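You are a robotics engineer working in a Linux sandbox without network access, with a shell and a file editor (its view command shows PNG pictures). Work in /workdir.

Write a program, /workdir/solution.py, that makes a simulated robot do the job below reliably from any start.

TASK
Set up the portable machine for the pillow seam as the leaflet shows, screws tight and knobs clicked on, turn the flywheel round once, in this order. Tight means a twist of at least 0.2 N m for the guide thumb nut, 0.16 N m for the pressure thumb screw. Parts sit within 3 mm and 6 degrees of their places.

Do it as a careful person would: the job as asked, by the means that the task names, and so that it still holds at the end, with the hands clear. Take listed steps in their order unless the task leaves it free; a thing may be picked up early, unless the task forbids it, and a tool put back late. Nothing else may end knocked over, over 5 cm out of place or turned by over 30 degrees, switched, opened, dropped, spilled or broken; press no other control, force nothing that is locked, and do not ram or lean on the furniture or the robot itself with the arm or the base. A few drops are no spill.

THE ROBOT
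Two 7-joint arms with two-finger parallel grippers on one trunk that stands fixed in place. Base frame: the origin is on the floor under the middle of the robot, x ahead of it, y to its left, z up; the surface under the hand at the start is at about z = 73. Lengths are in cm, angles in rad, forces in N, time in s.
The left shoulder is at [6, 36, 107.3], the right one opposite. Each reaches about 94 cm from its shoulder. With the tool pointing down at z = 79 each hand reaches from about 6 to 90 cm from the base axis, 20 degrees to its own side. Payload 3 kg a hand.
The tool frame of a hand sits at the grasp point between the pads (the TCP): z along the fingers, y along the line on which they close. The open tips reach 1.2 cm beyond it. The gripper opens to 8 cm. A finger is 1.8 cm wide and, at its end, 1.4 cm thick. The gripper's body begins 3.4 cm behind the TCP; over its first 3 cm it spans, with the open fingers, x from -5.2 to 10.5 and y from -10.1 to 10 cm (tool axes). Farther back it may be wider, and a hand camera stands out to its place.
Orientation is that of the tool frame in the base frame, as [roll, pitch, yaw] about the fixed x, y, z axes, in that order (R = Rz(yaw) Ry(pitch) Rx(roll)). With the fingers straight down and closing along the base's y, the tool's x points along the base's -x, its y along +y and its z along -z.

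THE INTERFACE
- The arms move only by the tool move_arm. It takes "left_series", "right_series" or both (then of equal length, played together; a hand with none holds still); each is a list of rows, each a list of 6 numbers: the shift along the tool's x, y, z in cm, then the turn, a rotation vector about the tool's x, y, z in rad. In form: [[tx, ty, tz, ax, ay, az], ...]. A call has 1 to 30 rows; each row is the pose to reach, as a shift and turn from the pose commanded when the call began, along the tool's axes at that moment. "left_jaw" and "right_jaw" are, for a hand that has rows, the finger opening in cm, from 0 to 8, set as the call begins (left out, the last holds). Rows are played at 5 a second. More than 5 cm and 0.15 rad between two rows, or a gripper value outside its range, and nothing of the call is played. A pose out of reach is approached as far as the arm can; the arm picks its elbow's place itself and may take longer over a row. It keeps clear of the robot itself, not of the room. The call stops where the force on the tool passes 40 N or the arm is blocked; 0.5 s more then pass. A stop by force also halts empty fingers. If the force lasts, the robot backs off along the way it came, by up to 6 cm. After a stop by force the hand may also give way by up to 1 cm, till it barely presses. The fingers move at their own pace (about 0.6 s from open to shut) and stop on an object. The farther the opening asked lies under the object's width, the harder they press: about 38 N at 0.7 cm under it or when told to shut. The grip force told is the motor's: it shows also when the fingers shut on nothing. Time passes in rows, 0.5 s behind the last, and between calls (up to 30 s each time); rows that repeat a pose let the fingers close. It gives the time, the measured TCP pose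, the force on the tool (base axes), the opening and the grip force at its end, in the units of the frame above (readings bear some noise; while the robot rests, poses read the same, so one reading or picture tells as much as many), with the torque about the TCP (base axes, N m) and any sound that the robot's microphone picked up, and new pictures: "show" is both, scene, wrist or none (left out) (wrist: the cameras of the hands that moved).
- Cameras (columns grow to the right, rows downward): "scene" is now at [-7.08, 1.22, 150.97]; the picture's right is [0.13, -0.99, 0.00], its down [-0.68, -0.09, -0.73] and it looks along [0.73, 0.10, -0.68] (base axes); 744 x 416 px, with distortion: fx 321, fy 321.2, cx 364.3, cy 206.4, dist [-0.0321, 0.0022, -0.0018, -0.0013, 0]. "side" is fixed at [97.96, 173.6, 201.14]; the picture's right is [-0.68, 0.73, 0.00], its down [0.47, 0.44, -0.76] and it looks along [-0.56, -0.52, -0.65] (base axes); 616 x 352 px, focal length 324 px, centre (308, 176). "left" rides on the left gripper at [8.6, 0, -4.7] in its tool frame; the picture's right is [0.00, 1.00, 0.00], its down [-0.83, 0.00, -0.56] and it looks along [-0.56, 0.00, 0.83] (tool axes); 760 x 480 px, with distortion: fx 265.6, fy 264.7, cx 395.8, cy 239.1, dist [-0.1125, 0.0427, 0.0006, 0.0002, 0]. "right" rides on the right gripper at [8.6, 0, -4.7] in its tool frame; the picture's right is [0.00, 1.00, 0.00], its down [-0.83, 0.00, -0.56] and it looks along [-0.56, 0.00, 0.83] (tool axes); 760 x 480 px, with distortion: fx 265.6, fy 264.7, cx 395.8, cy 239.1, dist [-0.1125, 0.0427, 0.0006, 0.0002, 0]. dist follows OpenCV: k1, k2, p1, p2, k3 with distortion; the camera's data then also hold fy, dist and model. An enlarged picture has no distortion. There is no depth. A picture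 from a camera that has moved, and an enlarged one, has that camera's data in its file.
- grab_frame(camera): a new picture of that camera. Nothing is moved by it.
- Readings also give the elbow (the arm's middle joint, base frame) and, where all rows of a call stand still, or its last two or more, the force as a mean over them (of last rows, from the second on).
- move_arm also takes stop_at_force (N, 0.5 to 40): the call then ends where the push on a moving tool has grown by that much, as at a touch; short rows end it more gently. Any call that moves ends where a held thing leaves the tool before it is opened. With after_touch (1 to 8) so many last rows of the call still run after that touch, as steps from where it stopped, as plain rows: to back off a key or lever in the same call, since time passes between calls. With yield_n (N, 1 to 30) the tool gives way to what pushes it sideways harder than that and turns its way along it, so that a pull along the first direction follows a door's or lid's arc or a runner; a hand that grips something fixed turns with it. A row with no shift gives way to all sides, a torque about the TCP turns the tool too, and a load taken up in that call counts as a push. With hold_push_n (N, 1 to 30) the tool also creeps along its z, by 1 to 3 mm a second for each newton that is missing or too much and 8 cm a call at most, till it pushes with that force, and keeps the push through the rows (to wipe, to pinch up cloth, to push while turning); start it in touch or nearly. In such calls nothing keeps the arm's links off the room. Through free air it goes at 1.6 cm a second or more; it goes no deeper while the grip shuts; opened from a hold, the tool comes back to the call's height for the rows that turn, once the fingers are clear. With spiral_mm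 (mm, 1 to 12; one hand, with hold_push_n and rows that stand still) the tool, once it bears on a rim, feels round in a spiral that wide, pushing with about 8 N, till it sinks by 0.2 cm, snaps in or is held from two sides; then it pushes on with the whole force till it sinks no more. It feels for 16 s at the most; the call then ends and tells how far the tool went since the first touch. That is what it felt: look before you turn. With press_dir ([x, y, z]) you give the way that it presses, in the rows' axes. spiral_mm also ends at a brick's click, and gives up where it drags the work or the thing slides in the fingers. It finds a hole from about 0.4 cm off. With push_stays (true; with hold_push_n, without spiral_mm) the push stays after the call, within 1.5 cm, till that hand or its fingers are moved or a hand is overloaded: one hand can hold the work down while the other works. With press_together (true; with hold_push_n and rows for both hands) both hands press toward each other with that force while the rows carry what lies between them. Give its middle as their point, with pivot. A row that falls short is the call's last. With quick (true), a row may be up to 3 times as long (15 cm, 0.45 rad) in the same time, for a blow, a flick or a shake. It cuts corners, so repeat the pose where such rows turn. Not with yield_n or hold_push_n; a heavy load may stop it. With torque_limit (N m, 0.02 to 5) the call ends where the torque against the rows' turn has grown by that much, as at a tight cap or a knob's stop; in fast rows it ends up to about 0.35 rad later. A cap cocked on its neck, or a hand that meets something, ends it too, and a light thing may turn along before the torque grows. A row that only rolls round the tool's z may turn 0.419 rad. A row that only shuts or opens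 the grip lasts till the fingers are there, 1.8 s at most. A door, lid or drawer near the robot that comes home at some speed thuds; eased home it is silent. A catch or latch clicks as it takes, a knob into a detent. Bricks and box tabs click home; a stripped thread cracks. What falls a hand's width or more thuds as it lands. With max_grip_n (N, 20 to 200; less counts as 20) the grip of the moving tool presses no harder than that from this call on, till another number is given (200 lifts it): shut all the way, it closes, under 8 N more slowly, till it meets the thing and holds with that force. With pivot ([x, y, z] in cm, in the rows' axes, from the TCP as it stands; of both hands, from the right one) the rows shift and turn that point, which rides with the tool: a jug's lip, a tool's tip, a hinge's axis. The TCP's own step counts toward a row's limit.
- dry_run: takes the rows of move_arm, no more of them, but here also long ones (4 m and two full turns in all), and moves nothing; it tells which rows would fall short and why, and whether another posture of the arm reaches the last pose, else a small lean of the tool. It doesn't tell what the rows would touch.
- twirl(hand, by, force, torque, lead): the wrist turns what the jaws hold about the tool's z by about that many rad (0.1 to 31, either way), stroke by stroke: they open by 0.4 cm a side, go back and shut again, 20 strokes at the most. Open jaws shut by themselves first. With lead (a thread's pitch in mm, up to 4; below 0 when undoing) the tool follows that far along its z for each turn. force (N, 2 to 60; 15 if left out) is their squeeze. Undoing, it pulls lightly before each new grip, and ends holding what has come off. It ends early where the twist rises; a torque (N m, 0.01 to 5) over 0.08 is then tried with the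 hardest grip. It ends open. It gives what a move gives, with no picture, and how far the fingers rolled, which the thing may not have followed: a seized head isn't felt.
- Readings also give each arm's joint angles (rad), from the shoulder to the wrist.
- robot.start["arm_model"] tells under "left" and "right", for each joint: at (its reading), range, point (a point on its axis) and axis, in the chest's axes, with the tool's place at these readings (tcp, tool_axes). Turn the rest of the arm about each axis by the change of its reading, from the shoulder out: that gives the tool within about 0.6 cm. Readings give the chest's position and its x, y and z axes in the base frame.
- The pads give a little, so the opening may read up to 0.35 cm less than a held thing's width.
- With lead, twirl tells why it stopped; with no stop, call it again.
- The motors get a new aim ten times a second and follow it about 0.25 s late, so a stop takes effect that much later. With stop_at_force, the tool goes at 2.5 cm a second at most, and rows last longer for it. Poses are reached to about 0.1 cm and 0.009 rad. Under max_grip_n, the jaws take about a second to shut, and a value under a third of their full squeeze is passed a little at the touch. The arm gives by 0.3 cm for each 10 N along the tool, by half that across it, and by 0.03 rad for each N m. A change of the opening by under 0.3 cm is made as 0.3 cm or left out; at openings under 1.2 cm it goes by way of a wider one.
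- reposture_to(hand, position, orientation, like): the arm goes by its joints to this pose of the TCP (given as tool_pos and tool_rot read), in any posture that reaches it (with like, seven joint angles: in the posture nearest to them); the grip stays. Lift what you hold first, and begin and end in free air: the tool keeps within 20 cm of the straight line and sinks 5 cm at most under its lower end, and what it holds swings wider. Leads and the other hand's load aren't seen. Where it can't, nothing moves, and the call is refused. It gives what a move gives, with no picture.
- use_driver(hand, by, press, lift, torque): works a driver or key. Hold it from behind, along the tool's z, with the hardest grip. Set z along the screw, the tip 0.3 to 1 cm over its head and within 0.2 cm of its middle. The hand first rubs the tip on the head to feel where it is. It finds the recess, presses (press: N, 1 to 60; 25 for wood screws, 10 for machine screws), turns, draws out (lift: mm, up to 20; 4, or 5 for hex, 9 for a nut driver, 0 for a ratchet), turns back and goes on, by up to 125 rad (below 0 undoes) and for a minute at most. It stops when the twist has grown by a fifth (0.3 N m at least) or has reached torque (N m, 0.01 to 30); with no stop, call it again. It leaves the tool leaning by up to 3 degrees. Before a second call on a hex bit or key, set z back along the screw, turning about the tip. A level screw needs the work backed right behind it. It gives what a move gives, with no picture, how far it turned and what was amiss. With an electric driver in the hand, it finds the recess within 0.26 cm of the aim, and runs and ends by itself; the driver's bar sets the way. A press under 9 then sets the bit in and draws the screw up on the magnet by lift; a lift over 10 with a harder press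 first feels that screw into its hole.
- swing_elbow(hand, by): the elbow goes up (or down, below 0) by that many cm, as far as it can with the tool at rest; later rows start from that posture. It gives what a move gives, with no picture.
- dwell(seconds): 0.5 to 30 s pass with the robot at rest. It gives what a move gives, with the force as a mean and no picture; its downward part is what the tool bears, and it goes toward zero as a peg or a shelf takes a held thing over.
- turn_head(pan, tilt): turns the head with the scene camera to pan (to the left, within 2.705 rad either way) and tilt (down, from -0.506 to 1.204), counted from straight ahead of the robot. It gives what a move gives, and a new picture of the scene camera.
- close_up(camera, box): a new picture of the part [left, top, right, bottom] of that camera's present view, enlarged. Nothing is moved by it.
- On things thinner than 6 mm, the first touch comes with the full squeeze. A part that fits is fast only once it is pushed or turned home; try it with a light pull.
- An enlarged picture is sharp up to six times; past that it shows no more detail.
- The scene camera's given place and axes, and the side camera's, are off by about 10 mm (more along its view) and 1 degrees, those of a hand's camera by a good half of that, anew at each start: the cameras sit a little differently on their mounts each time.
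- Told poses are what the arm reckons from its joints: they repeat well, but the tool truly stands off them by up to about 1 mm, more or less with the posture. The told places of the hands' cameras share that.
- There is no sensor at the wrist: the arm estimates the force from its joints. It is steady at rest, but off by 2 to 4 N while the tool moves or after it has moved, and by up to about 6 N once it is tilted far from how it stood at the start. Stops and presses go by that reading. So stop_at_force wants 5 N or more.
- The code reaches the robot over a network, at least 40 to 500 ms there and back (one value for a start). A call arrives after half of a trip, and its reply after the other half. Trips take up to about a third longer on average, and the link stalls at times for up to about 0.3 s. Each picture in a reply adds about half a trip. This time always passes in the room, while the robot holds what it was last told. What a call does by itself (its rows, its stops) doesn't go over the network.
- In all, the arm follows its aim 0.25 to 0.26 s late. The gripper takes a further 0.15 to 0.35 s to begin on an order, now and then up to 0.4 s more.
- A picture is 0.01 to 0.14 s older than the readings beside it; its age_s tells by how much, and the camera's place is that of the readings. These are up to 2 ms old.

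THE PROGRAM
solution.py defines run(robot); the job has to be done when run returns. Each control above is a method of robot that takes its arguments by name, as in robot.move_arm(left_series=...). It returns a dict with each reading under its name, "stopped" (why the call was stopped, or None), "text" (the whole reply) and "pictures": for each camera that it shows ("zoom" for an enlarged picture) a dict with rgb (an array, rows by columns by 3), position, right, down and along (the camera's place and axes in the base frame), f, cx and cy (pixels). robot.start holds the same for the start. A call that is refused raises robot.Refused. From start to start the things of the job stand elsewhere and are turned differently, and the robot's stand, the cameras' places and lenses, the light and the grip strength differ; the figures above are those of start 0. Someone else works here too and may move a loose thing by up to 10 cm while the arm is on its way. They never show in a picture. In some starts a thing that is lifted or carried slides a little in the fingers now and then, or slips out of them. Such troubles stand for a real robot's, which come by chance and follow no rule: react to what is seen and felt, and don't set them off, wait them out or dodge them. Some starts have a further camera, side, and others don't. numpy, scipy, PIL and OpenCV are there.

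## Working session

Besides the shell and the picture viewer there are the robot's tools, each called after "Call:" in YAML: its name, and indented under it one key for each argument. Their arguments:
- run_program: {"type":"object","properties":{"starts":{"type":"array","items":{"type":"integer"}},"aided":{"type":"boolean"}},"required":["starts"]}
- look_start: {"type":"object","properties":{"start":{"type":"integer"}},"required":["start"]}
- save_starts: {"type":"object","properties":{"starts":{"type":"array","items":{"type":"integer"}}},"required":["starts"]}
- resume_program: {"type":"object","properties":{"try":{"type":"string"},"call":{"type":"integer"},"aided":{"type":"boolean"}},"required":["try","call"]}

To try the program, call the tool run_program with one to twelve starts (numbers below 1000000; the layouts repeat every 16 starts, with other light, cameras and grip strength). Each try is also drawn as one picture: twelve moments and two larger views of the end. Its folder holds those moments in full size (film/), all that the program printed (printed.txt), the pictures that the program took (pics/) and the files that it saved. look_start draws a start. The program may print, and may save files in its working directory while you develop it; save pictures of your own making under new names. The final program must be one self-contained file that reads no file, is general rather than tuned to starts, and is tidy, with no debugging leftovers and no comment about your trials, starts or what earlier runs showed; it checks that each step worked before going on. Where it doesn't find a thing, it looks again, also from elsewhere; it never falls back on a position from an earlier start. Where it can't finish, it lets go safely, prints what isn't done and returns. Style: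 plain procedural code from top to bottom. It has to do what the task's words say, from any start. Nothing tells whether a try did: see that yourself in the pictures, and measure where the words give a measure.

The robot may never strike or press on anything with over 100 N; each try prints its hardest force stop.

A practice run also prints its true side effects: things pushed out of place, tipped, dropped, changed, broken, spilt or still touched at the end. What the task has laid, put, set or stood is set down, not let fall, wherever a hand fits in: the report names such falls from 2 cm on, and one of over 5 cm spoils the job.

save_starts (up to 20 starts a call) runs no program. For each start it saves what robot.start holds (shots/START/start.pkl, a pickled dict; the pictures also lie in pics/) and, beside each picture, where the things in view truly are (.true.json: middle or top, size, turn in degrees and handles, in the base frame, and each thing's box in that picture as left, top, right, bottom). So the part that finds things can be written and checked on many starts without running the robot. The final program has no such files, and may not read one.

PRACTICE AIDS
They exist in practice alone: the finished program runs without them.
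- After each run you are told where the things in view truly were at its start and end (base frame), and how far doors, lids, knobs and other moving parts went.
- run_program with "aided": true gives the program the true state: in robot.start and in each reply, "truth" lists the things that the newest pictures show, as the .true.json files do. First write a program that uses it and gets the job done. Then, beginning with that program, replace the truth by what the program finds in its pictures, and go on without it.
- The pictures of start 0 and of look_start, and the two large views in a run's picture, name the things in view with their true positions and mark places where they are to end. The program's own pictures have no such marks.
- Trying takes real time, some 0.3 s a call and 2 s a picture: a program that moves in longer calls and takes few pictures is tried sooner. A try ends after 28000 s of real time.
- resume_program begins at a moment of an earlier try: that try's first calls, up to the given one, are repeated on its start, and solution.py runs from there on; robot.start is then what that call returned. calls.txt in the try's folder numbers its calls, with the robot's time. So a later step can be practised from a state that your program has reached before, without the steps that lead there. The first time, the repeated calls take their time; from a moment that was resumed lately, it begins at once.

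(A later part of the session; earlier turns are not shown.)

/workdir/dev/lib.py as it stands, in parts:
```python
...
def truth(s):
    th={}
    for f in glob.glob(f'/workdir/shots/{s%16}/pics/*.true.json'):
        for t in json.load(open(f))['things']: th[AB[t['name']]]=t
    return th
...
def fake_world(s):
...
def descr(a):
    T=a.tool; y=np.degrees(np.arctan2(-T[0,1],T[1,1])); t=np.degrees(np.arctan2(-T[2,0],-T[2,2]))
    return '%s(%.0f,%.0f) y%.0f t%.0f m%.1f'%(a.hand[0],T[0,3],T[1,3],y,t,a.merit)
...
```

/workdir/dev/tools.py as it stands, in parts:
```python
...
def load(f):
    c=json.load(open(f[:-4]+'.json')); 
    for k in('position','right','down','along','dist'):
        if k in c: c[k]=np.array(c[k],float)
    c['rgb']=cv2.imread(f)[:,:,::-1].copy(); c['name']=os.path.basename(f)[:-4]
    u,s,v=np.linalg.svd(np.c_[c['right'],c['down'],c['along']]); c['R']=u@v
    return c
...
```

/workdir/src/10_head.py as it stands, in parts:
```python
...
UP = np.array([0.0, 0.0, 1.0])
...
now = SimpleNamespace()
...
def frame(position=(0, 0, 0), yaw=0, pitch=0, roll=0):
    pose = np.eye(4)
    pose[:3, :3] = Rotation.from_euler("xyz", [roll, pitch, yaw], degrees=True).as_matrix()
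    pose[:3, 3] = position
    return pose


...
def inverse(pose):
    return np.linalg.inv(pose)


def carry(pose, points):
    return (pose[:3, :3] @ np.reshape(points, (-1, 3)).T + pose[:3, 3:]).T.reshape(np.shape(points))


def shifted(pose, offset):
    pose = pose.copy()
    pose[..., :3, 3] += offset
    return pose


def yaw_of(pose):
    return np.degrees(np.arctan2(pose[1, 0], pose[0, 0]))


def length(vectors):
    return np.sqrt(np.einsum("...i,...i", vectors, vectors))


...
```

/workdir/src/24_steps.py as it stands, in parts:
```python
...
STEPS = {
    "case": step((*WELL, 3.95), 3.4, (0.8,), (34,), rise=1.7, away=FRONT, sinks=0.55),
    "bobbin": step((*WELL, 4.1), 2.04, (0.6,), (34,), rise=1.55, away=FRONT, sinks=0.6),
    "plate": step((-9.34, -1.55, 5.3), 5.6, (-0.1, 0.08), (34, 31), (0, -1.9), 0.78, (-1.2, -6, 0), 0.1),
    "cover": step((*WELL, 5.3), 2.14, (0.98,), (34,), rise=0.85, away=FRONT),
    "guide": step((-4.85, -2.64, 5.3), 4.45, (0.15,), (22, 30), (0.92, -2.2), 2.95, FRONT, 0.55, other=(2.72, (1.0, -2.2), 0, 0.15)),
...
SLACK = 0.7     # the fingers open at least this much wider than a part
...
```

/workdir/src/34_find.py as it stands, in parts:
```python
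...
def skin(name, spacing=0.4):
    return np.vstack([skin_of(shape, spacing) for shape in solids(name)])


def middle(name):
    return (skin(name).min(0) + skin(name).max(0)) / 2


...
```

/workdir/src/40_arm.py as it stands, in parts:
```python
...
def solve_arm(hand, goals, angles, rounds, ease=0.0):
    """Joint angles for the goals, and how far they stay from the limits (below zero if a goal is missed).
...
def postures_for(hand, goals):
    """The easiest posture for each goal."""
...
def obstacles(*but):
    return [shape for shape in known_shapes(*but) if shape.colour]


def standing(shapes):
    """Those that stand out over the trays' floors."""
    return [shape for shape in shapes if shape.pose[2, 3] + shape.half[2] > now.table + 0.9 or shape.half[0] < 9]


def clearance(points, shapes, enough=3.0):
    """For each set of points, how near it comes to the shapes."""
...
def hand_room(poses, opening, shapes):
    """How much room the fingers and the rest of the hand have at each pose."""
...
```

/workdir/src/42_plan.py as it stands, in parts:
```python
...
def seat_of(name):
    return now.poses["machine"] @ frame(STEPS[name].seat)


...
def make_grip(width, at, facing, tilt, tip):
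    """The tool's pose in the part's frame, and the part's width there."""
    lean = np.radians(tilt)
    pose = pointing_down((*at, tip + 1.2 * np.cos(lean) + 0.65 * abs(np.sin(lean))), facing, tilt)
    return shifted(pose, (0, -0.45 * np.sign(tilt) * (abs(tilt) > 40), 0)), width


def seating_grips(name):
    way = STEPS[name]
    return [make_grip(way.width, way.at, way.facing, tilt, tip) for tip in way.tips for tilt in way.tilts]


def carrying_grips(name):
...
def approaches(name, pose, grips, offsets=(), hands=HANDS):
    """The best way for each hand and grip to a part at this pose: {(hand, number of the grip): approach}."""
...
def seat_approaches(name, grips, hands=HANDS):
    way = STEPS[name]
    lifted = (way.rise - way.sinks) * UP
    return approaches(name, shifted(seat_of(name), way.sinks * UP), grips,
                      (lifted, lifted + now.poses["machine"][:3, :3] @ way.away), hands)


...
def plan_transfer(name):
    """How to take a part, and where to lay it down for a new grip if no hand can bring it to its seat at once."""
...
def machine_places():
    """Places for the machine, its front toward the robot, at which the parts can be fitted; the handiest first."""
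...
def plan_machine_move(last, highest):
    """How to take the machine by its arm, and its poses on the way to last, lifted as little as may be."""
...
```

```bash
cd /workdir && ls . dev runs shots | head -150; cat dev/lib.py dev/t_plan.py dev/t_parts.py; nproc; free -g; df -h /workdir | tail -1
```

```text
.:
dev
pics
runs
shots
solution.py
src
start0
summ.py

dev:
base0.py
build.py
cal.pkl
cal5.pkl
debug.py
filt.py
large.pkl
lib.py
m5.npy
mach.pkl
mont.py
mot0.py
ortho.py
poses0.pkl
poses1.pkl
poses10.pkl
poses13.pkl
poses3.pkl
poses6.pkl
poses9.pkl
show.sh
sub.py
t1.py
t2.py
t3.py
t9.py
t_cal.py
t_col.py
t_dims.py
t_fit.py
t_hand.py
t_large.py
t_leaf.py
t_mach.py
t_parts.py
t_plan.py
t_top.py
tools.py

runs:
002_start0
003_start0
004_start0
005_start5
006_start5
007_start5
008_start5
009_start5
010_start0
010_start5
011_start5
012_start5
013_start3
014_start0
014_start1
014_start10
014_start13
014_start14
014_start2
014_start3
014_start4
014_start5
014_start9
015_start0
016_start1
016_start10
016_start13
016_start3
016_start6
016_start9
017_start8
018_start8
019_start8
020_start8
021_start8
022_start8
023_start8
024_start8
025_start8
026_start8
027_start2
027_start4
027_start7
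027_start8
028_start2
028_start4
028_start7
028_start8

shots:
0
1
10
11
12
13
14
15
2
3
4
5
6
7
8
9
import os; os.environ["OPENBLAS_NUM_THREADS"]="1"
import glob,json,pickle,os,sys,time
for f in sorted(glob.glob('/workdir/src/*.py')): exec(compile(open(f).read(),f,'exec'))
np.set_printoptions(precision=3,suppress=True,linewidth=170)
now.mount_error={h:np.eye(4) for h in HANDS}
MOUNT=np.eye(4); MOUNT[:3,:3]=np.c_[[0,1,0],[-.8271,0,-.562],[-.562,0,.8271]]; MOUNT[:3,3]=[8.35,0,-4.55]
def loadpic(f):
    c=json.load(open(f[:-4]+'.json')); c['rgb']=cv2.imread(f)[:,:,::-1].copy(); return c
def loadview(f,hand,tl=None,opening=8,mount=MOUNT):
    v=make_view(loadpic(f),hand,opening); v.tool=tl; v.file=f
    if tl is None: v.tool=v.told@inverse(mount)
    return v
def load_survey(d):
    log=pickle.load(open(d+'/log.pkl','rb'))[0]
    fs=[f for f in sorted(glob.glob(d+'/pics/*.png')) if '/000_' not in f]
    return [[loadview(f,h,t) for f in fs[5*i:5*i+5]] for i,(h,t) in enumerate(log)]
SURVEYS={0:'runs/015_start0',**{s:'runs/016_start%d'%s for s in(1,3,6,9,10,13)}}
AB={'portable machine':'machine','bobbin case':'case','wound bobbin':'bobbin','throat plate':'plate','bobbin cover':'cover','half-inch edge guide':'guide','guide thumb nut':'nut','bed extension':'extension','width knob':'width knob','tension knob':'tension knob','pressure thumb screw':'screw','spare bobbin':'spare bobbin','spool holder pin':'pin','spool felt':'felt','top spool':'spool','spool cap':'cap'}
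def truth(s):
    th={}
    for f in glob.glob(f'/workdir/shots/{s%16}/pics/*.true.json'):
        for t in json.load(open(f))['things']: th[AB[t['name']]]=t
    return th
def montage(ims,cols,out='/workdir/pics/a.png'):
    h=max(i.shape[0] for i in ims); w=max(i.shape[1] for i in ims)
    M=np.zeros((-(-len(ims)//cols)*h,cols*w,3),np.uint8)
    for k,i in enumerate(ims): M[k//cols*h:k//cols*h+i.shape[0],k%cols*w:k%cols*w+i.shape[1]]=np.clip(i,0,255)
    cv2.imwrite(out,M[:,:,::-1])
def draw(view,shapes,pose,size=300,others=(),margin=1.25,at=None,rad=None,text=''):
    p,a=outline(view,edges_of(shapes),pose); k=in_sight(view,p,placed(shapes,pose)+list(others)); uv=project(view,p)
    if at is None: c=(uv.min(0)+uv.max(0))/2; r=(uv.max(0)-uv.min(0)).max()/2*margin
    else: c=project(view,np.array(at)); r=rad*view.lens[0,0]/carry(inverse(camera_of(view)),at)[2]
    s=-size/2/r; A=np.array([[s,0,size/2-s*c[0]],[0,s,size/2-s*c[1]]])
    im=cv2.warpAffine(view.image,A,(size,size),flags=cv2.INTER_CUBIC)
    for q in uv[k]@A[:,:2].T+A[:,2]:
        q=np.round(q).astype(int)
        if 0<=q.min() and q.max()<size: im[q[1],q[0]]=(255,0,255); 
        if 0<=q.min() and q.max()<size-1: im[q[1]+1,q[0]]=(255,255,0)
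    if text: cv2.putText(im,text,(2,11),0,.38,(255,255,0))
    return im
def true_pose(t): return frame((*t['centre'][:2],t['centre'][2]-t['size'][2]/2),t['yaw'])
def old_views():
    V=[]
    for f in sorted(glob.glob('runs/005_start5/pics/*zoom.png'))[:-4]: V.append(loadview(f,'left'))
    for f in sorted(glob.glob('runs/006_start5/pics/*zoom.png')): V.append(loadview(f,'left' if int(os.path.basename(f)[:3])<38 else 'right'))
    return V
def stations_of(V):
    S=[]
    for v in V:
        if S and length(S[-1][0].told[:3,3]-v.told[:3,3])<.2: S[-1].append(v)
        else: S.append([v])
    return S
import re
def refine_dims(src,insts,reaches=(.2,.15,.1,.07,.05,.05),view_sigma=.1,fixed=(),tilt=.01,prior=.15):
    """src: model text; insts: list of [pose, views, others]; equal literals are tied"""
    names=[n for n in dict.fromkeys(re.findall(r'\d+\.\d+',src)) if n not in fixed]; x0=np.array([float(n) for n in names]); x=x0.copy()
    text=lambda x,f='%.7f': re.sub(r'\d+\.\d+',lambda m:f%x[names.index(m[0])] if m[0] in names else m[0],src)
    nd=len(x); nv=sum(len(i[1]) for i in insts); N=nd+6*len(insts)+3*nv; off=np.zeros((nv,3))
    for reach in reaches:
      for it in range(2):
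        sh=eval(text(x)); E=edges_of(sh,.1); dE=[]
        for k in range(nd):
            for e in(1e-4,-1e-4):
                E2=edges_of(eval(text(x+e*np.eye(nd)[k])),.1)
                if E2.shape==E.shape: dE.append((E2,e)); break
            else: dE.append((E,1))
        H=np.zeros((N,N)); g=np.zeros(N); j=0; res=[]
        for i,(P,vs,others) in enumerate(insts):
            for v in vs:
                Q=shifted(P,off[j]); p,a=outline(v,E,Q); k=in_sight(v,p,placed(sh,Q)+others)
                if k.sum()>5:
                    ac,o,c,px=edge_offsets(v,p[k],a[k],reach)
                    J=np.c_[np.array([np.sum((outline(v,E2[k],Q)[0]-p[k])*ac,1)/e for E2,e in dE]).T,ac,np.cross(p[k]-P[:3,3],ac),ac]
                    w=c/(max(reach/4,px/2)**2+o**2)/8; idx=np.r_[:nd,nd+6*i+np.arange(6),nd+6*len(insts)+3*j+np.arange(3)]
                    H[np.ix_(idx,idx)]+=J.T@(J*w[:,None]); g[idx]+=J.T@(w*o); res.append(c*(abs(o)<max(.03,px)))
                j+=1
        pr=np.r_[np.full(nd,1/prior**2),np.tile([1,1,1,1/tilt**2*100,1/tilt**2*100,1e3],len(insts)),np.full(3*nv,1/view_sigma**2)]
        d=np.linalg.solve(H+np.diag(pr),g-pr*np.r_[x-x0,np.zeros(6*len(insts)),off.ravel()])
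        x+=d[:nd]; off+=d[nd+6*len(insts):].reshape(-1,3)
        for i,I in enumerate(insts):
            t=d[nd+6*i:nd+6*i+6]; P=I[0].copy(); P[:3,:3]=Rotation.from_rotvec(t[3:]).as_matrix()@P[:3,:3]; P[:3,3]+=t[:3]; I[0]=P
    return text(x,'%.2f'),off,np.concatenate(res).mean()
def model_src(n):
    s=open('/workdir/src/22_models.py').read(); i=s.index('"%s": '%n)+len(n)+4
    if s[i]!='[': i=s.index('return ')+7
    j=i;d=0
    while True:
        d+=(s[j]=='[')-(s[j]==']'); j+=1
        if d==0: return s[i:j].replace('colour','"red"')
def setup(s):
    cal=pickle.load(open('/workdir/dev/cal.pkl','rb')); st=load_survey(SURVEYS[s]); now.mount_error=cal[s][0]; now.table=73.; now.poses={}; now.wood={h:np.zeros(3) for h in HANDS}
    wide=[v[0] for v in st]; tiles=sum([v[1:] for v in st],[])
    for h in HANDS: balance_colours(h,[v for v in wide if v.hand==h])
    return wide,tiles,cal[s][1]
def fake_world(s):
    global tool
    st=pickle.load(open('shots/%d/start.pkl'%s,'rb')); T=truth(s); now.table=73.; now.readings=st
    def tool(hand):
        r,p,y=np.degrees(st[hand+'_tool_rot']); return frame(st[hand+'_tool_pos'],y,p,r)
    now.arms={h:read_arm(st,h) for h in HANDS}
    f=np.array(T['felt']['centre'][:2]); f=np.round((f-(66.8,-13.5))/5)*5+(66.8,-13.5); M=frame((*(f+(.7,41)),73))
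    now.poses={'mat':M,'wide tray':M@frame((-4.6,21,0)),'narrow tray':M@frame((-4.6,-45,0)),'basket':M@frame((14,44.7,0)),'leaflet':M@frame((20,-43,0))}
    for n,t in T.items():
        now.poses[n]=true_pose(t)
        if n=='pin' and t['tilt']>45: now.poses[n]=frame(t['centre'],s*67,99)@frame(-middle(n))
    if os.path.exists('dev/poses%d.pkl'%s): now.poses['leaflet']=pickle.load(open('dev/poses%d.pkl'%s,'rb'))['leaflet']
def descr(a):
    T=a.tool; y=np.degrees(np.arctan2(-T[0,1],T[1,1])); t=np.degrees(np.arctan2(-T[2,0],-T[2,2]))
    return '%s(%.0f,%.0f) y%.0f t%.0f m%.1f'%(a.hand[0],T[0,3],T[1,3],y,t,a.merit)
def why(name,T,width,offsets=(),hands=HANDS):
    path=np.array(way_out(T,*offsets)); sh=obstacles(name); print(' room',np.round(hand_room(path,width+SLACK,sh),2).tolist())
    for h in hands:
        q=postures_for(h,path[:1]); print('  ',h,q[0].round(2),end=' ')
        for p in path:
            q,m=solve_arm(h,p[None],q,5); print('%.2f/%.1f'%(m[0],forearm_room(h,q,sh)[0]),end=' ')
        print()
exec(open('dev/lib.py').read())
for s in map(int,sys.argv[1:]):
    fake_world(s); t=time.time()
    for k,last in enumerate(machine_places()):
        r=plan_machine_move(last,4.5+k)
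        if r: break
    take,path=r; print('start',s,'mat',now.poses['mat'][:2,3],descr(take),'lift %.1f'%(path[0,2,3]-73),last[:2,3],'%.0f'%yaw_of(last),'%.0fs'%(time.time()-t)); now.poses['machine']=last
    for n in STEPS:
        t=time.time()
        try:
            a,b=plan_transfer(n)
            if a.merit<4.5 or b and b.merit<5: print('  %-12s'%n,descr(a),'-> '+descr(b) if b else '','%.0fs'%(time.time()-t))
        except Setback as e: print('  FAIL',n,len(seat_approaches(n,seating_grips(n))),len(approaches(n,now.poses[n],carrying_grips(n))))
        now.poses[n]=seat_of(n); print('+' if b else '',end='')
exec(open('dev/lib.py').read())
L=pickle.load(open('dev/large.pkl','rb')); ims=[]; OUT={}
ORDER=['extension','spool','cap','width knob','tension knob','felt','spare bobbin','case','cover','plate','guide','bobbin','pin','nut','screw']
for s in (map(int,sys.argv[1:]) if sys.argv[1:] else SURVEYS):
    wide,tiles,_=setup(s); T=truth(s); now.poses=dict(L[s]); print('start',s)
    places=grid((25,115),(-70,95),.3)
    for n in ORDER:
        t=time.time(); P,q=find_part(n,wide,tiles,places,(90,0) if n=='pin' else (0,))
        if P is None: print(n,'none'); continue
        now.poses[n]=P; pts=carry(P,skin(n)); c=(pts.min(0)+pts.max(0))/2
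        print('  %-13s q%.2f'%(n,q),np.round(carry(P,middle(n))-T[n]['centre'],2),'tilt %.0f (%s) yaw %.0f (%.0f) %.0fs'%(np.degrees(np.arccos(P[2,2])),T[n].get('tilt'),yaw_of(P),T[n]['yaw'],time.time()-t))
    OUT[s]=now.poses; pickle.dump(now.poses,open('dev/poses%d.pkl'%s,'wb'))
2
               total        used        free      shared  buff/cache   available
Mem:               3           0           3           0           0           3
Swap:              0           0           0
/dev/vda        252G  2.6G   79G   4% /
```

View /workdir/start0/pics/000_side.png

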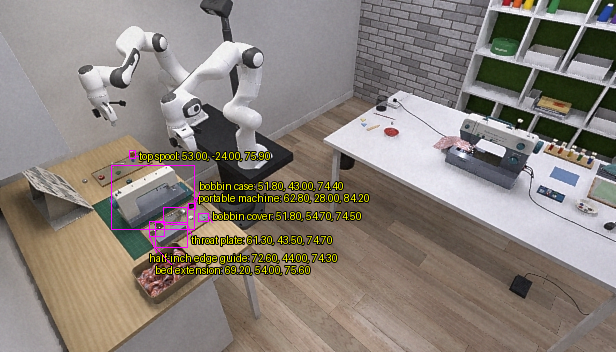

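```bash
cd /workdir && ls pics; ls runs/028_start8 | grep -v '^k' | head -50; ls runs/002_start0/pics runs/003_start0/pics | head -60; cat runs/028_start8/printed.txt | tail -30
```

```text
a.png
b.png
calls.txt
film
film.png
log.txt
pics
printed.txt
solution.py
state_cap.pkl
state_felt.pkl
state_flywheel.pkl
state_machine.pkl
state_pin.pkl
state_screw.pkl
state_sparebobbin.pkl
state_spool.pkl
state_survey.pkl
state_tensionknob.pkl
state_widthknob.pkl
runs/002_start0/pics:
000_left.json
000_left.png
000_right.json
000_right.png
000_scene.json
000_scene.png
000_side.json
000_side.png
001_zoom.json
001_zoom.png
002_right.json
002_right.png
002_scene.json
002_scene.png
003_zoom.json
003_zoom.png
004_zoom.json
004_zoom.png
005_zoom.json
005_zoom.png

runs/003_start0/pics:
000_left.json
000_left.png
000_right.json
000_right.png
000_scene.json
000_scene.png
000_side.json
000_side.png
002_right.json
002_right.png
003_zoom.json
003_zoom.png
004_zoom.json
004_zoom.png
005_zoom.json
005_zoom.png
006_zoom.json
006_zoom.png
008_zoom.json
008_zoom.png
009_zoom.json
009_zoom.png
010_zoom.json
010_zoom.png
011_zoom.json
011_zoom.png
012_zoom.json
012_zoom.png
```

```bash
cd /workdir && cat dev/mont.py; python3 dev/mont.py /tmp/m.png 3 0.6 1 runs/003_start0/pics/0{02_right,03_zoom,04_zoom,05_zoom,06_zoom,08_zoom}.png
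```

```text
import sys,cv2,numpy as np
# usage: mont.py out cols scale rot files...
out,cols,scale,rot=sys.argv[1],int(sys.argv[2]),float(sys.argv[3]),int(sys.argv[4])
ims=[]
for f in sys.argv[5:]:
    im=cv2.imread(f)
    if rot: im=im[::-1,::-1].copy()
    im=cv2.resize(im,None,fx=scale,fy=scale,interpolation=cv2.INTER_AREA if scale<1 else cv2.INTER_CUBIC)
    cv2.putText(im,'/'.join(f.split('/')[-3::2]),(2,11),0,0.4,(0,255,255),1); ims.append(im)
h=max(i.shape[0] for i in ims); w=max(i.shape[1] for i in ims)
rows=(len(ims)+cols-1)//cols
M=np.zeros((rows*h,cols*w,3),np.uint8)
for k,i in enumerate(ims): M[k//cols*h:k//cols*h+i.shape[0],k%cols*w:k%cols*w+i.shape[1]]=i
cv2.imwrite(out,M)
```

View /tmp/m.png

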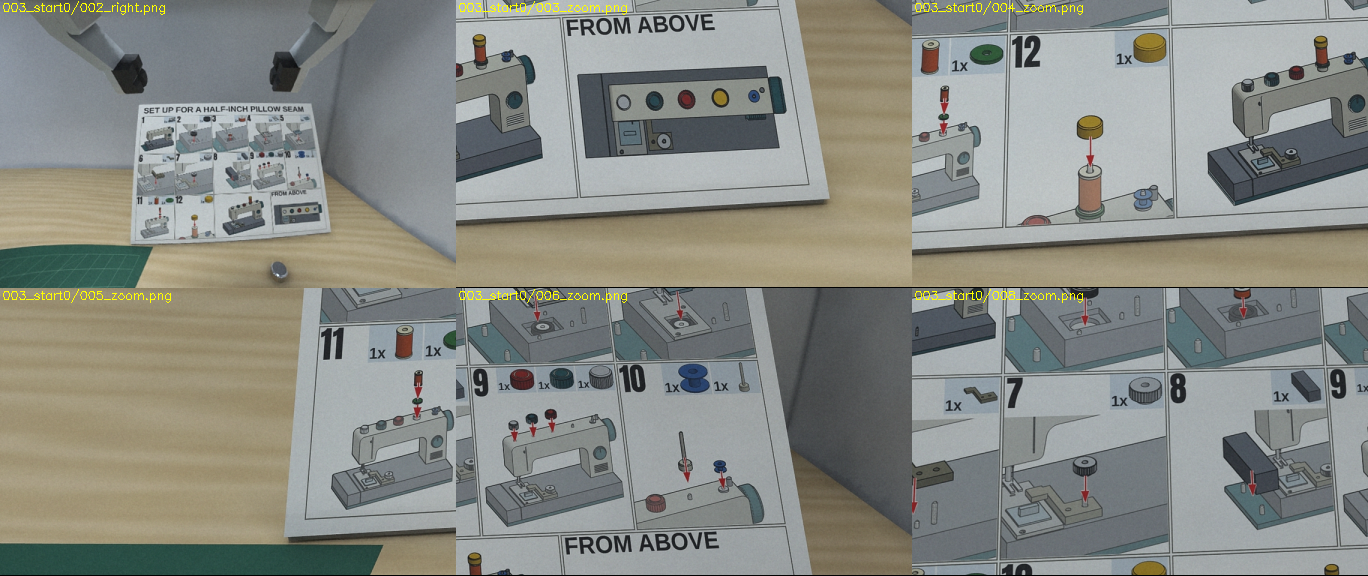

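```bash
cd /workdir && cat > /tmp/l.py <<'E'
exec(open('dev/lib.py').read())
import collections
rel=collections.defaultdict(list); W={}
for s in range(16):
    fake_world(s); T=truth(s); M=now.poses['mat'][:2,3]; W[s]=(M,T)
    for n,t in T.items(): rel[n].append(np.array(t['centre'][:2])-M)
med={n:np.median(v,0) for n,v in rel.items()}
print({n:tuple(np.round(v).tolist()) for n,v in med.items()})
for s,(M,T) in W.items():
    lf=''
    for f in glob.glob('runs/027_start%d/state_machine.pkl'%s)+glob.glob('dev/poses%d.pkl'%s):
        P=pickle.load(open(f,'rb')); P=P.get('poses',P); lf='leaf %s y%.0f'%(np.round(P['leaflet'][:2,3]-M,1),yaw_of(P['leaflet']))+(' bask %s'%np.round(P['basket'][:2,3]-M,1) if 'basket' in P else '')
    print(s,M,'mach',np.round(T['machine']['centre'][:2]-M,1),T['machine']['yaw'],lf,[(n,*np.round(np.array(t['centre'][:2])-M).tolist(),t['tilt']) for n,t in T.items() if n!='machine' and (length(np.array(t['centre'][:2])-M-med[n])>4)],[n for n in STEPS if n not in T],'pin',T['pin']['tilt'] if 'pin' in T else '')
E
python3 /tmp/l.py
```

```text
{'machine': (-3.0, -11.0), 'case': (-16.0, 16.0), 'bobbin': (-14.0, 21.0), 'plate': (-6.0, 16.0), 'cover': (-16.0, 27.0), 'guide': (5.0, 16.0), 'extension': (2.0, 26.0), 'felt': (-1.0, -41.0), 'spool': (-9.0, -48.0), 'spare bobbin': (-14.0, -50.0), 'nut': (-10.0, 25.0), 'screw': (11.0, -46.0), 'tension knob': (-12.0, -33.0), 'width knob': (13.0, -40.0), 'pin': (-1.0, -49.0), 'cap': (-15.0, -41.0)}
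0 [67.5 27.5] mach [-4.7  0.5] 1.0 leaf [ 22.1 -43.6] y3 bask [13.9 44.6] [('spool', -14.0, -52.0, 0), ('nut', -21.0, 15.0, 27), ('screw', 16.0, -49.0, 0), ('tension knob', -2.0, -30.0, 0), ('width knob', 8.0, -44.0, 0)] [] pin 99
1 [72.5  7.5] mach [ -1.6 -10.2] 179.0 leaf [ 19.2 -40.5] y2 bask [13.8 44.7] [('bobbin', 2.0, 20.0, 0), ('guide', 15.0, 12.0, 0), ('spool', 2.0, -47.0, 0), ('spare bobbin', 3.0, -55.0, 0), ('screw', 15.0, -44.0, 0), ('tension knob', -3.0, -31.0, 0), ('width knob', 13.0, -32.0, 0)] [] pin 94
2 [62.5 12.5] mach [  4.5 -13.7] 96.0 leaf [ 20.5 -39.3] y-5 bask [13.7 44.5] [('bobbin', -18.0, 20.0, 0), ('nut', -3.0, 22.0, 0), ('tension knob', -12.0, -44.0, 0), ('width knob', 13.0, -49.0, 0), ('pin', -6.0, -50.0, 99), ('cap', -20.0, -30.0, 0)] [] pin 99
3 [62.5 27.5] mach [  1.6 -11.1] 116.0 leaf [ 22.3 -43.5] y11 bask [14.1 44.4] [('bobbin', -18.0, 22.0, 0), ('spare bobbin', -0.0, -45.0, 0), ('screw', 14.0, -42.0, 0), ('tension knob', -14.0, -43.0, 0), ('width knob', 5.0, -46.0, 0), ('cap', -8.0, -42.0, 0)] [] pin 0
4 [67.5 22.5] mach [-2.2 -8.6] 44.0 leaf [ 19.3 -44.8] y-3 [('spare bobbin', -18.0, -50.0, 0), ('screw', 13.0, -31.0, 0), ('tension knob', -14.0, -44.0, 0), ('width knob', 14.0, -49.0, 0), ('cap', -8.0, -39.0, 0)] [] pin 99
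5 [72.5 17.5] mach [ 0.7 -9.3] -88.0  [('bobbin', -7.0, 21.0, 0), ('screw', 12.0, -37.0, 0), ('tension knob', -2.0, -32.0, 0), ('width knob', 13.0, -51.0, 0), ('pin', 3.0, -48.0, 99), ('cap', -15.0, -29.0, 0)] [] pin 99
6 [72.5 12.5] mach [ -3.3 -11.9] 53.0 leaf [ 18.6 -40.4] y-3 bask [14.  44.6] [('spare bobbin', -20.0, -55.0, 0), ('screw', 4.0, -46.0, 0), ('tension knob', -16.0, -41.0, 0), ('pin', -15.0, -52.0, 82), ('cap', -6.0, -41.0, 0)] [] pin 82
7 [62.5 22.5] mach [ -3.  -13.5] -167.0 leaf [ 17.9 -43.1] y-1 bask [14.1 44.5] [('spool', -3.0, -49.0, 0), ('spare bobbin', -4.0, -56.0, 0), ('screw', 14.0, -49.0, 0), ('tension knob', -4.0, -30.0, 0), ('width knob', 9.0, -43.0, 0)] [] pin 99
8 [72.5 12.5] mach [ -2.8 -12.4] -126.0 leaf [ 19.4 -40.6] y0 bask [13.9 44.5] [('spool', -14.0, -47.0, 0), ('spare bobbin', -14.0, -55.0, 0), ('screw', 7.0, -49.0, 0), ('tension knob', -2.0, -35.0, 0), ('pin', 3.0, -46.0, 99), ('cap', -9.0, -42.0, 0)] [] pin 99
9 [77.5 17.5] mach [-0.5 -6.4] 171.0 leaf [ 22.1 -39.7] y-6 bask [14.  44.9] [('screw', 6.0, -44.0, 0), ('tension knob', -19.0, -31.0, 0), ('width knob', 13.0, -36.0, 0), ('cap', -2.0, -32.0, 0)] [] pin 99
10 [62.5 12.5] mach [ -3.5 -11.1] -8.0 leaf [ 18.9 -39.7] y0 bask [14.  44.9] [('guide', 19.0, 8.0, 0), ('screw', 14.0, -50.0, 0), ('width knob', 12.0, -33.0, 0), ('cap', -14.0, -28.0, 0)] [] pin 99
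11 [67.5 17.5] mach [  0.1 -10.5] -86.0  [('bobbin', -21.0, 10.0, 0), ('spare bobbin', -3.0, -50.0, 0), ('nut', -15.0, 22.0, 0), ('screw', 4.0, -47.0, 0), ('pin', 5.0, -52.0, 99)] [] pin 99
12 [67.5 27.5] mach [-2.8 -9.6] 147.0  [('bobbin', -5.0, 22.0, 0), ('spare bobbin', 2.0, -50.0, 0), ('screw', 7.0, -49.0, 0), ('tension knob', -16.0, -44.0, 0), ('width knob', 12.0, -33.0, 0), ('pin', -5.0, -46.0, 99), ('cap', -20.0, -32.0, 0)] [] pin 99
13 [57.5  7.5] mach [ -4.2 -12.4] 128.0 leaf [ 22.1 -38.8] y-10 bask [14.1 44.6] [('bobbin', -11.0, 9.0, 0), ('cover', -9.0, 23.0, 0), ('spare bobbin', -21.0, -48.0, 0), ('nut', -15.0, 22.0, 0), ('screw', 14.0, -38.0, 0), ('tension knob', -16.0, -41.0, 0), ('width knob', 7.0, -39.0, 0), ('pin', -16.0, -49.0, 99), ('cap', -6.0, -42.0, 0)] [] pin 99
14 [62.5 27.5] mach [ -2.9 -11.9] -7.0  [('bobbin', -7.0, 21.0, 0), ('cover', -17.0, 19.0, 0), ('guide', 16.0, 9.0, 0), ('spool', -17.0, -48.0, 0), ('screw', 7.0, -49.0, 0), ('tension knob', -4.0, -33.0, 0), ('pin', 2.0, -46.0, 99), ('cap', -19.0, -30.0, 0)] [] pin 99
15 [67.5 22.5] mach [ -4.3 -15. ] 0.0  [('bobbin', -7.0, 8.0, 0), ('spare bobbin', -18.0, -50.0, 0), ('screw', 4.0, -46.0, 0), ('tension knob', -9.0, -31.0, 0), ('pin', 6.0, -49.0, 99)] [] pin 99
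```

```bash
cd /workdir && cat >> dev/lib.py <<'E'
def world(s):
    fake_world(s%16)
    for f in glob.glob('runs/027_start%d/state_machine.pkl'%(s%16)): now.poses['leaflet']=pickle.load(open(f,'rb'))['poses']['leaflet']
    if s>=16:
        r=np.random.default_rng(s); d=np.r_[57.5+5*r.integers(5),7.5+5*r.integers(5),73]-now.poses['mat'][:3,3]
        now.poses={n:shifted(p,d) for n,p in now.poses.items()}
        if r.random()<.5: now.poses['machine']=now.poses['machine']@frame(yaw=180)
        P=now.poses['pin']
        if P[2,2]<.5:
            for _ in range(30):
                Q=frame(carry(P,middle('pin')),r.uniform(0,360),99)@frame(-middle('pin'))
                if clearance(carry(Q,skin('pin'))[None]+.3*UP,standing(obstacles('pin')))[0]>0: now.poses['pin']=Q; break
E
cat > dev/t_plan.py <<'E'
exec(open('dev/lib.py').read())
log=print
for s in map(int,sys.argv[1:]):
    world(s); t=time.time()
    for k,last in enumerate(machine_places()):
        r=plan_machine_move(last,4.5+k)
        if r: break
    else: print('start',s,'NO PLACE'); continue
    take,path=r; print('\nstart',s,'mat',now.poses['mat'][:2,3],descr(take),'lift %.1f'%(path[0,2,3]-73),last[:2,3],'%.0f'%yaw_of(last),'%.0fs'%(time.time()-t)); now.poses['machine']=last
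    for n in STEPS:
        t=time.time()
        try:
            for k in range(3):
                a,b,seated=plan_transfer(n)
                if a.merit<4 or b.merit<4 or not seated and n!='pin': print('  %-12s'%n,descr(a),'->' if seated else 'stage',descr(b),'%.0fs'%(time.time()-t))
                if seated: break
                now.poses[n]=b.part
        except Setback as e: print('  FAIL',n,now.poses[n][:2,3],len(seat_approaches(n,seating_grips(n))),len(approaches(n,now.poses[n],carrying_grips(n))))
        now.poses[n]=seat_of(n)
E
(python3 dev/t_plan.py 0 1 2 3 4 5 6 7 > /tmp/a.txt 2>&1 & python3 dev/t_plan.py 8 9 10 11 12 13 14 15 > /tmp/b.txt 2>&1; wait); cat /tmp/a.txt /tmp/b.txt | grep -v '^$'
```

```text
start 0 mat [67.5 27.5] l(67,30) y1 t0 m8.3 lift 2.0 [74. 18.] -70 10s
  case         l(52,43) y-45 t34 m6.3 -> l(68,26) y20 t34 m3.6 0s
  bobbin       l(56,50) y-6 t34 m6.8 -> l(68,26) y20 t34 m3.5 0s
  plate        l(59,44) y-0 t0 m6.7 stage l(53,14) y20 t0 m8.1 1s
  plate        r(53,14) y20 t31 m5.1 -> r(68,26) y20 t31 m1.8 2s
  guide        l(70,43) y-90 t0 m7.0 stage l(55,16) y-25 t0 m7.5 1s
  extension    l(67,54) y0 t28 m7.3 -> l(67,32) y20 t28 m3.0 0s
  width knob   r(76,-17) y-6 t0 m8.2 stage r(55,0) y35 t0 m8.3 2s
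  screw        r(83,-22) y8 t0 m7.7 stage r(55,0) y35 t0 m8.3 2s
start 1 NO PLACE
start 2 mat [62.5 12.5] l(65,3) y-84 t-12 m6.8 lift 2.0 [66.  3.] -90 9s
  case         r(47,28) y60 t34 m6.9 -> r(63,12) y0 t34 m3.8 0s
  bobbin       r(44,32) y5 t34 m6.7 -> r(63,12) y0 t34 m3.8 0s
  plate        r(54,28) y0 t31 m3.8 -> r(63,12) y0 t31 m2.9 0s
  cover        l(47,40) y-0 t0 m7.6 stage l(49,15) y-0 t0 m8.2 1s
  guide        l(65,28) y-90 t0 m7.1 stage l(48,10) y-45 t0 m7.1 2s
  extension    l(62,39) y0 t28 m6.6 -> l(64,19) y0 t28 m2.9 0s
  screw        r(71,-30) y-5 t0 m6.9 stage r(43,-9) y30 t0 m8.3 2s
start 3 mat [62.5 27.5] l(60,20) y-64 t0 m7.9 lift 3.2 [70. 18.] -90 11s
  case         l(46,41) y94 t34 m4.6 -> l(67,27) y0 t34 m2.2 0s
  bobbin       l(44,50) y-100 t34 m4.4 -> l(67,27) y0 t34 m2.2 0s
  plate        l(54,44) y-0 t0 m6.6 stage l(51,22) y-45 t0 m8.2 1s
  plate        l(51,22) y-45 t31 m4.8 -> l(67,27) y0 t31 m1.0 1s
  cover        l(47,55) y0 t34 m5.7 -> l(67,27) y0 t34 m3.7 0s
  guide        l(65,43) y-90 t0 m7.0 stage l(51,19) y-45 t0 m7.5 1s
  extension    l(62,53) y3 t28 m6.7 -> l(68,34) y0 t28 m3.3 0s
  screw        r(77,-15) y-15 t0 m8.2 stage r(46,0) y45 t0 m8.3 2s
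  FAIL pin [ 61.8 -21.5] 7 16
start 4 mat [67.5 22.5] l(67,18) y44 t0 m8.1 lift 2.0 [56. 14.] -90 90s
  case         r(52,38) y45 t34 m5.6 -> r(53,23) y0 t34 m3.8 0s
  bobbin       l(53,43) y13 t15 m7.8 stage l(52,-9) y45 t15 m5.2 2s
  bobbin       r(52,-9) y45 t34 m6.1 -> r(53,23) y0 t34 m3.8 2s
  FAIL plate [61.3 38.5] 3 7
  cover        l(52,50) y0 t15 m7.1 stage l(52,-9) y45 t15 m5.3 8s
  FAIL guide [72.6 39. ] 2 1
  FAIL nut [57.2 46.9] 1 4
  extension    l(67,49) y0 t15 m7.8 stage l(76,5) y-90 t15 m7.0 6s
  extension    r(76,1) y90 t28 m6.8 -> r(54,30) y0 t28 m3.1 6s
  screw        r(81,-9) y48 t15 m5.8 stage r(55,-21) y-15 t15 m7.5 2s
start 5 mat [72.5 17.5] l(75,4) y-88 t0 m7.8 lift 2.0 [72.  8.] -60 13s
  case         l(55,36) y-16 t34 m7.0 -> l(65,14) y30 t34 m3.5 0s
  bobbin       l(65,39) y84 t34 m5.8 -> l(65,14) y30 t34 m3.5 0s
  plate        l(64,34) y0 t31 m2.7 -> l(64,14) y30 t31 m2.6 0s
  guide        l(76,36) y-60 t0 m6.9 stage l(57,-2) y30 t0 m8.1 2s
  extension    l(72,44) y0 t28 m7.5 -> l(62,21) y30 t28 m2.8 0s
  screw        r(85,-20) y21 t15 m5.8 stage r(61,-15) y-0 t15 m7.7 2s
  FAIL spare bobbin [ 55.  -34.2] 2 0
start 6 mat [72.5 12.5] l(70,5) y53 t0 m8.0 lift 2.0 [66.  3.] -90 9s
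  case         r(57,28) y45 t34 m7.2 -> r(63,12) y0 t34 m3.8 0s
  bobbin       r(57,34) y45 t34 m6.8 -> r(63,12) y0 t34 m3.8 0s
  plate        l(64,28) y0 t31 m2.7 -> l(63,12) y0 t31 m1.6 0s
  cover        l(57,40) y-0 t0 m7.9 stage l(61,30) y45 t0 m8.1 2s
  guide        l(79,30) y-138 t0 m5.4 stage l(62,53) y-0 t0 m8.2 3s
  extension    l(72,39) y0 t28 m7.5 -> l(64,19) y0 t28 m2.8 0s
  width knob   r(86,-26) y-151 t-20 m3.6 stage r(55,-18) y-105 t-20 m5.9 2s
  screw        r(77,-34) y-18 t0 m8.2 stage r(55,-18) y-0 t0 m7.2 2s
  pin          r(56,-41) y42 t-34 m4.2 -> r(67,-5) y-15 t65 m3.5 0s
start 7 mat [62.5 22.5] l(56,6) y13 t0 m7.9 lift 3.2 [70. 14.] -90 9s
  case         r(47,38) y45 t34 m7.1 -> r(67,23) y0 t34 m3.8 0s
  bobbin       l(47,44) y-105 t34 m6.2 -> l(67,23) y0 t34 m2.5 0s
  plate        l(54,38) y-0 t0 m6.7 stage l(51,17) y45 t0 m8.1 1s
  plate        r(51,17) y45 t31 m5.2 -> r(67,23) y0 t31 m2.4 2s
  guide        l(65,38) y-90 t0 m7.0 stage l(51,16) y-45 t0 m7.5 2s
  extension    l(62,49) y0 t28 m6.6 -> l(68,30) y0 t28 m3.3 0s
  screw        r(76,-27) y-5 t0 m7.7 stage r(46,-3) y45 t0 m8.3 2s
start 8 mat [72.5 12.5] l(69,-5) y-126 t0 m8.0 lift 2.0 [66.  4.] -90 10s
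  case         r(57,28) y60 t34 m6.9 -> r(63,13) y0 t34 m3.8 0s
  bobbin       r(57,34) y45 t34 m6.8 -> r(63,13) y0 t34 m3.8 0s
  plate        l(64,28) y0 t31 m2.7 -> l(63,13) y0 t31 m1.6 0s
  cover        l(57,40) y-0 t0 m7.9 stage l(61,30) y45 t0 m8.1 2s
  guide        l(75,28) y90 t-20 m6.2 stage l(62,53) y90 t-20 m6.6 3s
  extension    l(72,39) y0 t28 m7.5 -> l(64,20) y0 t28 m2.8 0s
  screw        r(79,-36) y-45 t0 m7.5 stage r(55,-18) y-0 t0 m7.7 2s
  pin          r(77,-34) y176 t-34 m6.7 -> r(67,-4) y-15 t65 m3.5 0s
start 9 mat [77.5 17.5] l(72,10) y171 t0 m7.7 lift 3.2 [72.  8.] -60 10s
  case         l(61,33) y-14 t34 m6.1 -> l(65,14) y30 t34 m3.5 0s
  bobbin       l(62,39) y-50 t34 m6.5 -> l(65,14) y30 t34 m3.5 0s
  plate        l(69,34) y1 t31 m3.9 -> l(64,14) y30 t31 m2.6 0s
  cover        l(61,44) y1 t0 m8.2 stage l(61,-3) y30 t0 m8.1 1s
  guide        l(80,33) y1 t15 m3.9 stage l(63,-8) y30 t15 m7.8 2s
  extension    l(76,44) y1 t28 m7.5 -> l(62,21) y30 t28 m2.8 0s
  FAIL width knob [ 90.7 -18.8] 3 0
  screw        r(84,-26) y0 t0 m8.2 stage r(58,-15) y15 t0 m8.3 2s
  pin          r(76,-27) y-117 t-34 m3.9 -> r(78,1) y60 t65 m3.5 0s
start 10 mat [62.5 12.5] l(64,3) y-8 t0 m8.2 lift 2.0 [64.  0.] -100 49s
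  case         r(47,28) y45 t34 m7.1 -> r(62,10) y-10 t34 m3.7 0s
  bobbin       r(50,34) y87 t34 m6.1 -> r(62,10) y-10 t34 m3.7 0s
  plate        r(54,28) y0 t31 m3.8 -> r(62,10) y-10 t31 m2.9 0s
  cover        l(47,40) y-0 t0 m7.6 stage l(49,12) y-10 t0 m8.2 1s
  guide        l(80,18) y-67 t30 m5.1 stage l(47,2) y-100 t30 m4.5 5s
  extension    l(62,39) y0 t28 m6.5 -> l(65,16) y-10 t28 m3.1 0s
  width knob   r(74,-20) y-28 t-20 m4.0 stage r(43,-6) y35 t-20 m7.0 2s
start 11 mat [67.5 17.5] l(70,3) y-86 t0 m8.1 lift 2.0 [67.6  7. ] -86 9s
  case         r(53,35) y38 t34 m6.0 -> r(64,16) y4 t34 m3.8 0s
  bobbin       r(46,28) y43 t34 m6.2 -> r(64,16) y4 t34 m3.8 0s
  plate        l(59,34) y0 t31 m3.5 -> l(64,16) y4 t31 m2.0 0s
  cover        l(52,45) y-0 t0 m7.9 stage l(52,15) y4 t0 m8.2 2s
  guide        l(70,33) y-90 t0 m6.9 stage l(50,4) y-131 t0 m6.9 2s
  extension    l(68,43) y3 t28 m7.4 -> l(65,22) y4 t28 m2.8 0s
  screw        r(71,-30) y40 t0 m8.2 stage r(49,-15) y34 t0 m8.3 2s
  pin          r(70,-35) y-163 t19 m5.6 -> r(70,-1) y-176 t-80 m3.3 0s
start 12 mat [67.5 27.5] l(60,19) y-33 t0 m8.0 lift 2.0 [70. 19.] -90 17s
  case         l(51,43) y-44 t34 m6.2 -> l(67,28) y0 t34 m2.2 0s
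  bobbin       l(62,49) y77 t34 m5.6 -> l(67,28) y0 t34 m2.1 0s
  plate        l(59,44) y1 t0 m6.7 stage l(53,12) y-0 t0 m8.2 1s
  plate        l(53,12) y0 t31 m3.2 -> l(67,28) y0 t31 m1.0 2s
  cover        l(51,55) y1 t34 m6.3 -> l(67,28) y0 t34 m3.7 0s
  guide        l(70,43) y-89 t0 m6.8 stage l(51,19) y-45 t0 m7.5 1s
  extension    l(66,54) y1 t28 m7.3 -> l(68,35) y0 t28 m3.3 0s
  width knob   r(80,-6) y-98 t-20 m2.3 stage r(55,12) y165 t-20 m6.7 2s
  screw        r(74,-22) y-0 t0 m7.9 stage r(49,24) y60 t0 m8.3 2s
start 13 mat [57.5  7.5] r(49,-3) y-52 t0 m7.7 lift 2.0 [64. -1.] -90 9s
  case         r(42,21) y105 t34 m6.0 -> r(61,8) y0 t34 m3.7 0s
  bobbin       r(47,16) y83 t34 m5.9 -> r(61,8) y0 t34 m3.7 0s
  plate        r(49,24) y0 t31 m3.7 -> r(61,8) y0 t31 m2.9 0s
  guide        l(64,23) y-46 t0 m5.5 stage l(45,4) y-45 t0 m7.5 2s
  extension    l(61,34) y180 t28 m6.0 -> l(62,15) y0 t28 m2.5 0s
  FAIL width knob [ 64.8 -31.6] 4 0
  screw        r(72,-31) y-26 t15 m5.8 stage r(49,-12) y30 t15 m7.7 2s
start 14 mat [62.5 27.5] l(64,17) y-7 t0 m8.3 lift 2.0 [66. 18.] -90 10s
  case         r(47,41) y67 t34 m5.9 -> r(63,27) y0 t34 m3.5 0s
  bobbin       l(56,48) y92 t0 m7.4 stage l(52,30) y-0 t0 m7.9 1s
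  bobbin       r(52,30) y45 t34 m6.2 -> r(63,27) y0 t34 m3.5 2s
  plate        l(54,43) y7 t0 m6.8 stage l(47,21) y-0 t0 m8.2 1s
  plate        r(47,21) y0 t31 m4.9 -> r(63,27) y0 t31 m1.9 2s
  cover        l(45,46) y-5 t0 m7.8 stage l(49,21) y-0 t0 m8.2 1s
  guide        l(76,38) y31 t-20 m2.6 stage l(47,17) y90 t-20 m5.7 3s
  extension    l(61,54) y7 t28 m6.6 -> l(64,34) y0 t28 m2.9 0s
  screw        r(69,-22) y-45 t0 m7.8 stage r(43,9) y45 t0 m8.3 2s
start 15 mat [67.5 22.5] l(68,9) y-0 t0 m8.2 lift 3.2 [72. 13.] -80 9s
  case         r(52,38) y45 t34 m6.6 -> r(67,22) y10 t34 m3.9 0s
  bobbin       l(60,31) y-72 t0 m7.4 stage l(55,21) y-20 t0 m8.3 2s
  bobbin       r(55,21) y55 t34 m6.3 -> r(67,22) y10 t34 m3.9 2s
  plate        l(59,38) y-0 t0 m6.7 stage l(53,21) y10 t0 m8.2 2s
  plate        r(53,21) y10 t31 m5.0 -> r(67,22) y10 t31 m2.4 2s
  guide        l(70,38) y-90 t0 m7.0 stage l(52,16) y-35 t0 m7.5 2s
  extension    l(67,49) y0 t28 m7.4 -> l(67,28) y10 t28 m2.9 0s
  width knob   r(80,-16) y34 t15 m3.3 -> r(74,11) y40 t15 m5.3 0s
  screw        r(72,-23) y-18 t0 m7.1 stage r(52,-3) y40 t0 m8.3 2s
```

```bash
cd /workdir && cat > /tmp/w.py <<'E'
exec(open('dev/lib.py').read())
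for s,n in ((5,'spare bobbin'),(13,'width knob'),(9,'width knob')):
    world(s); P=now.poses[n]; print(s,n,P[:3,3],carry(inverse(now.poses['narrow tray']),P[:3,3]),[(k,np.round(p[:2,3]-P[:2,3],1)) for k,p in now.poses.items() if k!=n and length(p[:3,3]-P[:3,3])<11])
    for tilt in (0,15,30,-20):
        g,w=make_grip(STEPS[n].width,(0,0),0,tilt,STEPS[n].tips[-1]); T=np.array([frame(P[:3,3],y)@g for y in range(0,360,30)])
        f,b=hand_room(T,w+SLACK,obstacles(n)); q=postures_for('right',T); q,m=solve_arm('right',T,q,5)
        print(' ',tilt,' '.join('%.1f/%.1f/%.1f'%x for x in zip(f,b,m)))
E
python3 /tmp/w.py
```

```text
5 spare bobbin [ 55.  -34.2  73.7] [-12.9  -6.7   0.7] [('spool', array([6.1, 1.3]))]
  0 -0.2/1.5/0.7 -1.0/1.5/0.7 -1.0/0.9/0.7 -0.2/0.3/0.7 -1.0/0.3/0.7 -1.0/1.3/0.7 -0.2/1.9/0.5 -1.0/1.9/0.3 -1.0/0.9/0.3 -0.2/0.3/0.5 -1.0/0.3/0.7 -1.0/1.3/0.7
  15 -0.2/3.0/0.4 -1.0/3.0/0.5 -1.0/1.9/0.6 -0.2/0.6/0.7 -1.0/-0.0/0.7 -1.0/0.5/0.8 -0.2/0.2/0.5 -1.0/0.3/0.3 -1.0/0.0/0.2 -0.2/0.1/0.3 -1.0/0.8/0.6 -1.0/2.4/0.5
  30 -0.2/1.2/0.5 -0.2/1.2/0.1 -0.2/1.2/0.5 -0.2/1.0/0.7 -0.2/-0.3/0.9 -0.2/-0.1/0.9 -0.2/-0.1/0.5 -0.2/-0.1/0.3 -0.2/-0.1/0.1 -0.2/0.0/0.3 -0.2/1.2/0.6 -0.2/1.2/0.2
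  -20 -0.2/-0.0/0.9 -1.0/-0.0/0.9 -0.2/-0.1/0.8 -0.2/-0.1/0.7 -0.2/1.0/0.6 -1.0/2.7/0.4 -0.2/3.0/0.3 -1.0/3.0/0.3 -0.2/2.3/0.5 -0.2/0.6/0.7 -0.2/-0.1/0.8 -1.0/0.3/0.9
13 width knob [ 64.8 -31.6  73.7] [11.9  5.9  0.7] [('felt', array([-8. , -1.9])), ('screw', array([6.7, 0.9]))]
  0 -0.1/3.0/1.0 -1.0/3.0/1.0 -1.0/3.0/1.0 -0.1/3.0/1.0 -1.0/3.0/1.0 -1.0/3.0/1.0 -0.1/3.0/0.6 -1.0/3.0/0.3 -1.0/3.0/0.2 -0.1/3.0/0.5 -1.0/3.0/1.0 -1.0/3.0/1.0
  15 -0.1/2.5/0.6 -0.2/2.6/0.7 0.0/3.0/0.8 -0.1/3.0/1.0 -0.2/3.0/1.0 -0.2/3.0/1.0 -0.1/3.0/0.6 -0.1/3.0/0.3 -0.2/3.0/0.1 -0.1/2.9/0.3 -0.2/1.6/0.8 -0.1/3.0/0.7
  30 -0.1/0.3/0.2 -1.0/0.6/0.3 -0.0/0.6/0.7 -0.1/0.6/0.9 -0.0/0.8/0.9 -1.0/1.3/0.9 -0.1/1.3/0.6 -1.0/1.3/0.3 -0.1/1.3/0.1 -0.1/0.1/0.3 -0.0/-0.1/0.6 -1.0/1.3/0.4
  -20 -0.1/3.0/0.9 -0.1/3.0/0.9 -1.0/3.0/1.0 -0.1/3.0/1.0 -1.0/2.9/0.8 -0.1/3.0/0.6 -0.1/2.7/0.5 -1.0/2.9/0.3 -0.0/3.0/0.4 -0.1/2.9/0.8 -0.2/3.0/1.0 -1.0/3.0/1.0
9 width knob [ 90.7 -18.8  73. ] [17.8  8.7  0. ] [('leaflet', array([ 8.9, -3.4])), ('screw', array([-7.1, -7.6]))]
  0 1.6/3.0/-1.0 1.8/3.0/-1.0 0.7/1.5/-1.0 -0.1/1.3/-1.0 -0.2/2.1/-1.0 0.0/2.3/-1.0 1.6/2.0/-1.0 1.8/3.0/-1.0 0.7/1.5/-1.0 -0.1/1.3/-1.0 -0.2/2.1/-1.0 0.0/2.5/-1.0
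  15 1.6/2.4/-1.0 1.9/1.6/-1.0 0.8/1.3/-1.0 -1.0/0.9/-1.0 -0.2/1.4/-1.0 -1.0/0.1/-1.0 1.3/-0.1/-1.0 1.6/0.9/-1.0 0.5/0.9/-1.0 -0.2/1.5/-1.0 -0.1/2.8/-1.0 0.1/2.0/-1.0
  30 1.5/-0.1/0.3 1.8/-0.1/0.2 0.8/-0.1/-1.0 -0.1/0.5/-1.0 -0.2/0.6/-1.0 -1.0/-0.1/-1.0 1.1/0.2/-1.0 1.5/-0.1/-1.0 0.3/0.3/-1.0 -0.1/0.6/-1.0 -0.1/0.6/-1.0 0.3/0.6/-1.0
  -20 1.2/3.0/-1.0 1.6/2.6/-1.0 0.4/0.7/-1.0 -1.0/1.4/-1.0 -0.1/2.8/-1.0 0.2/1.7/-1.0 1.6/2.8/-1.0 1.9/2.8/-1.0 0.8/2.2/-1.0 -1.0/0.8/-1.0 -0.2/1.2/-1.0 -1.0/2.8/-1.0
```

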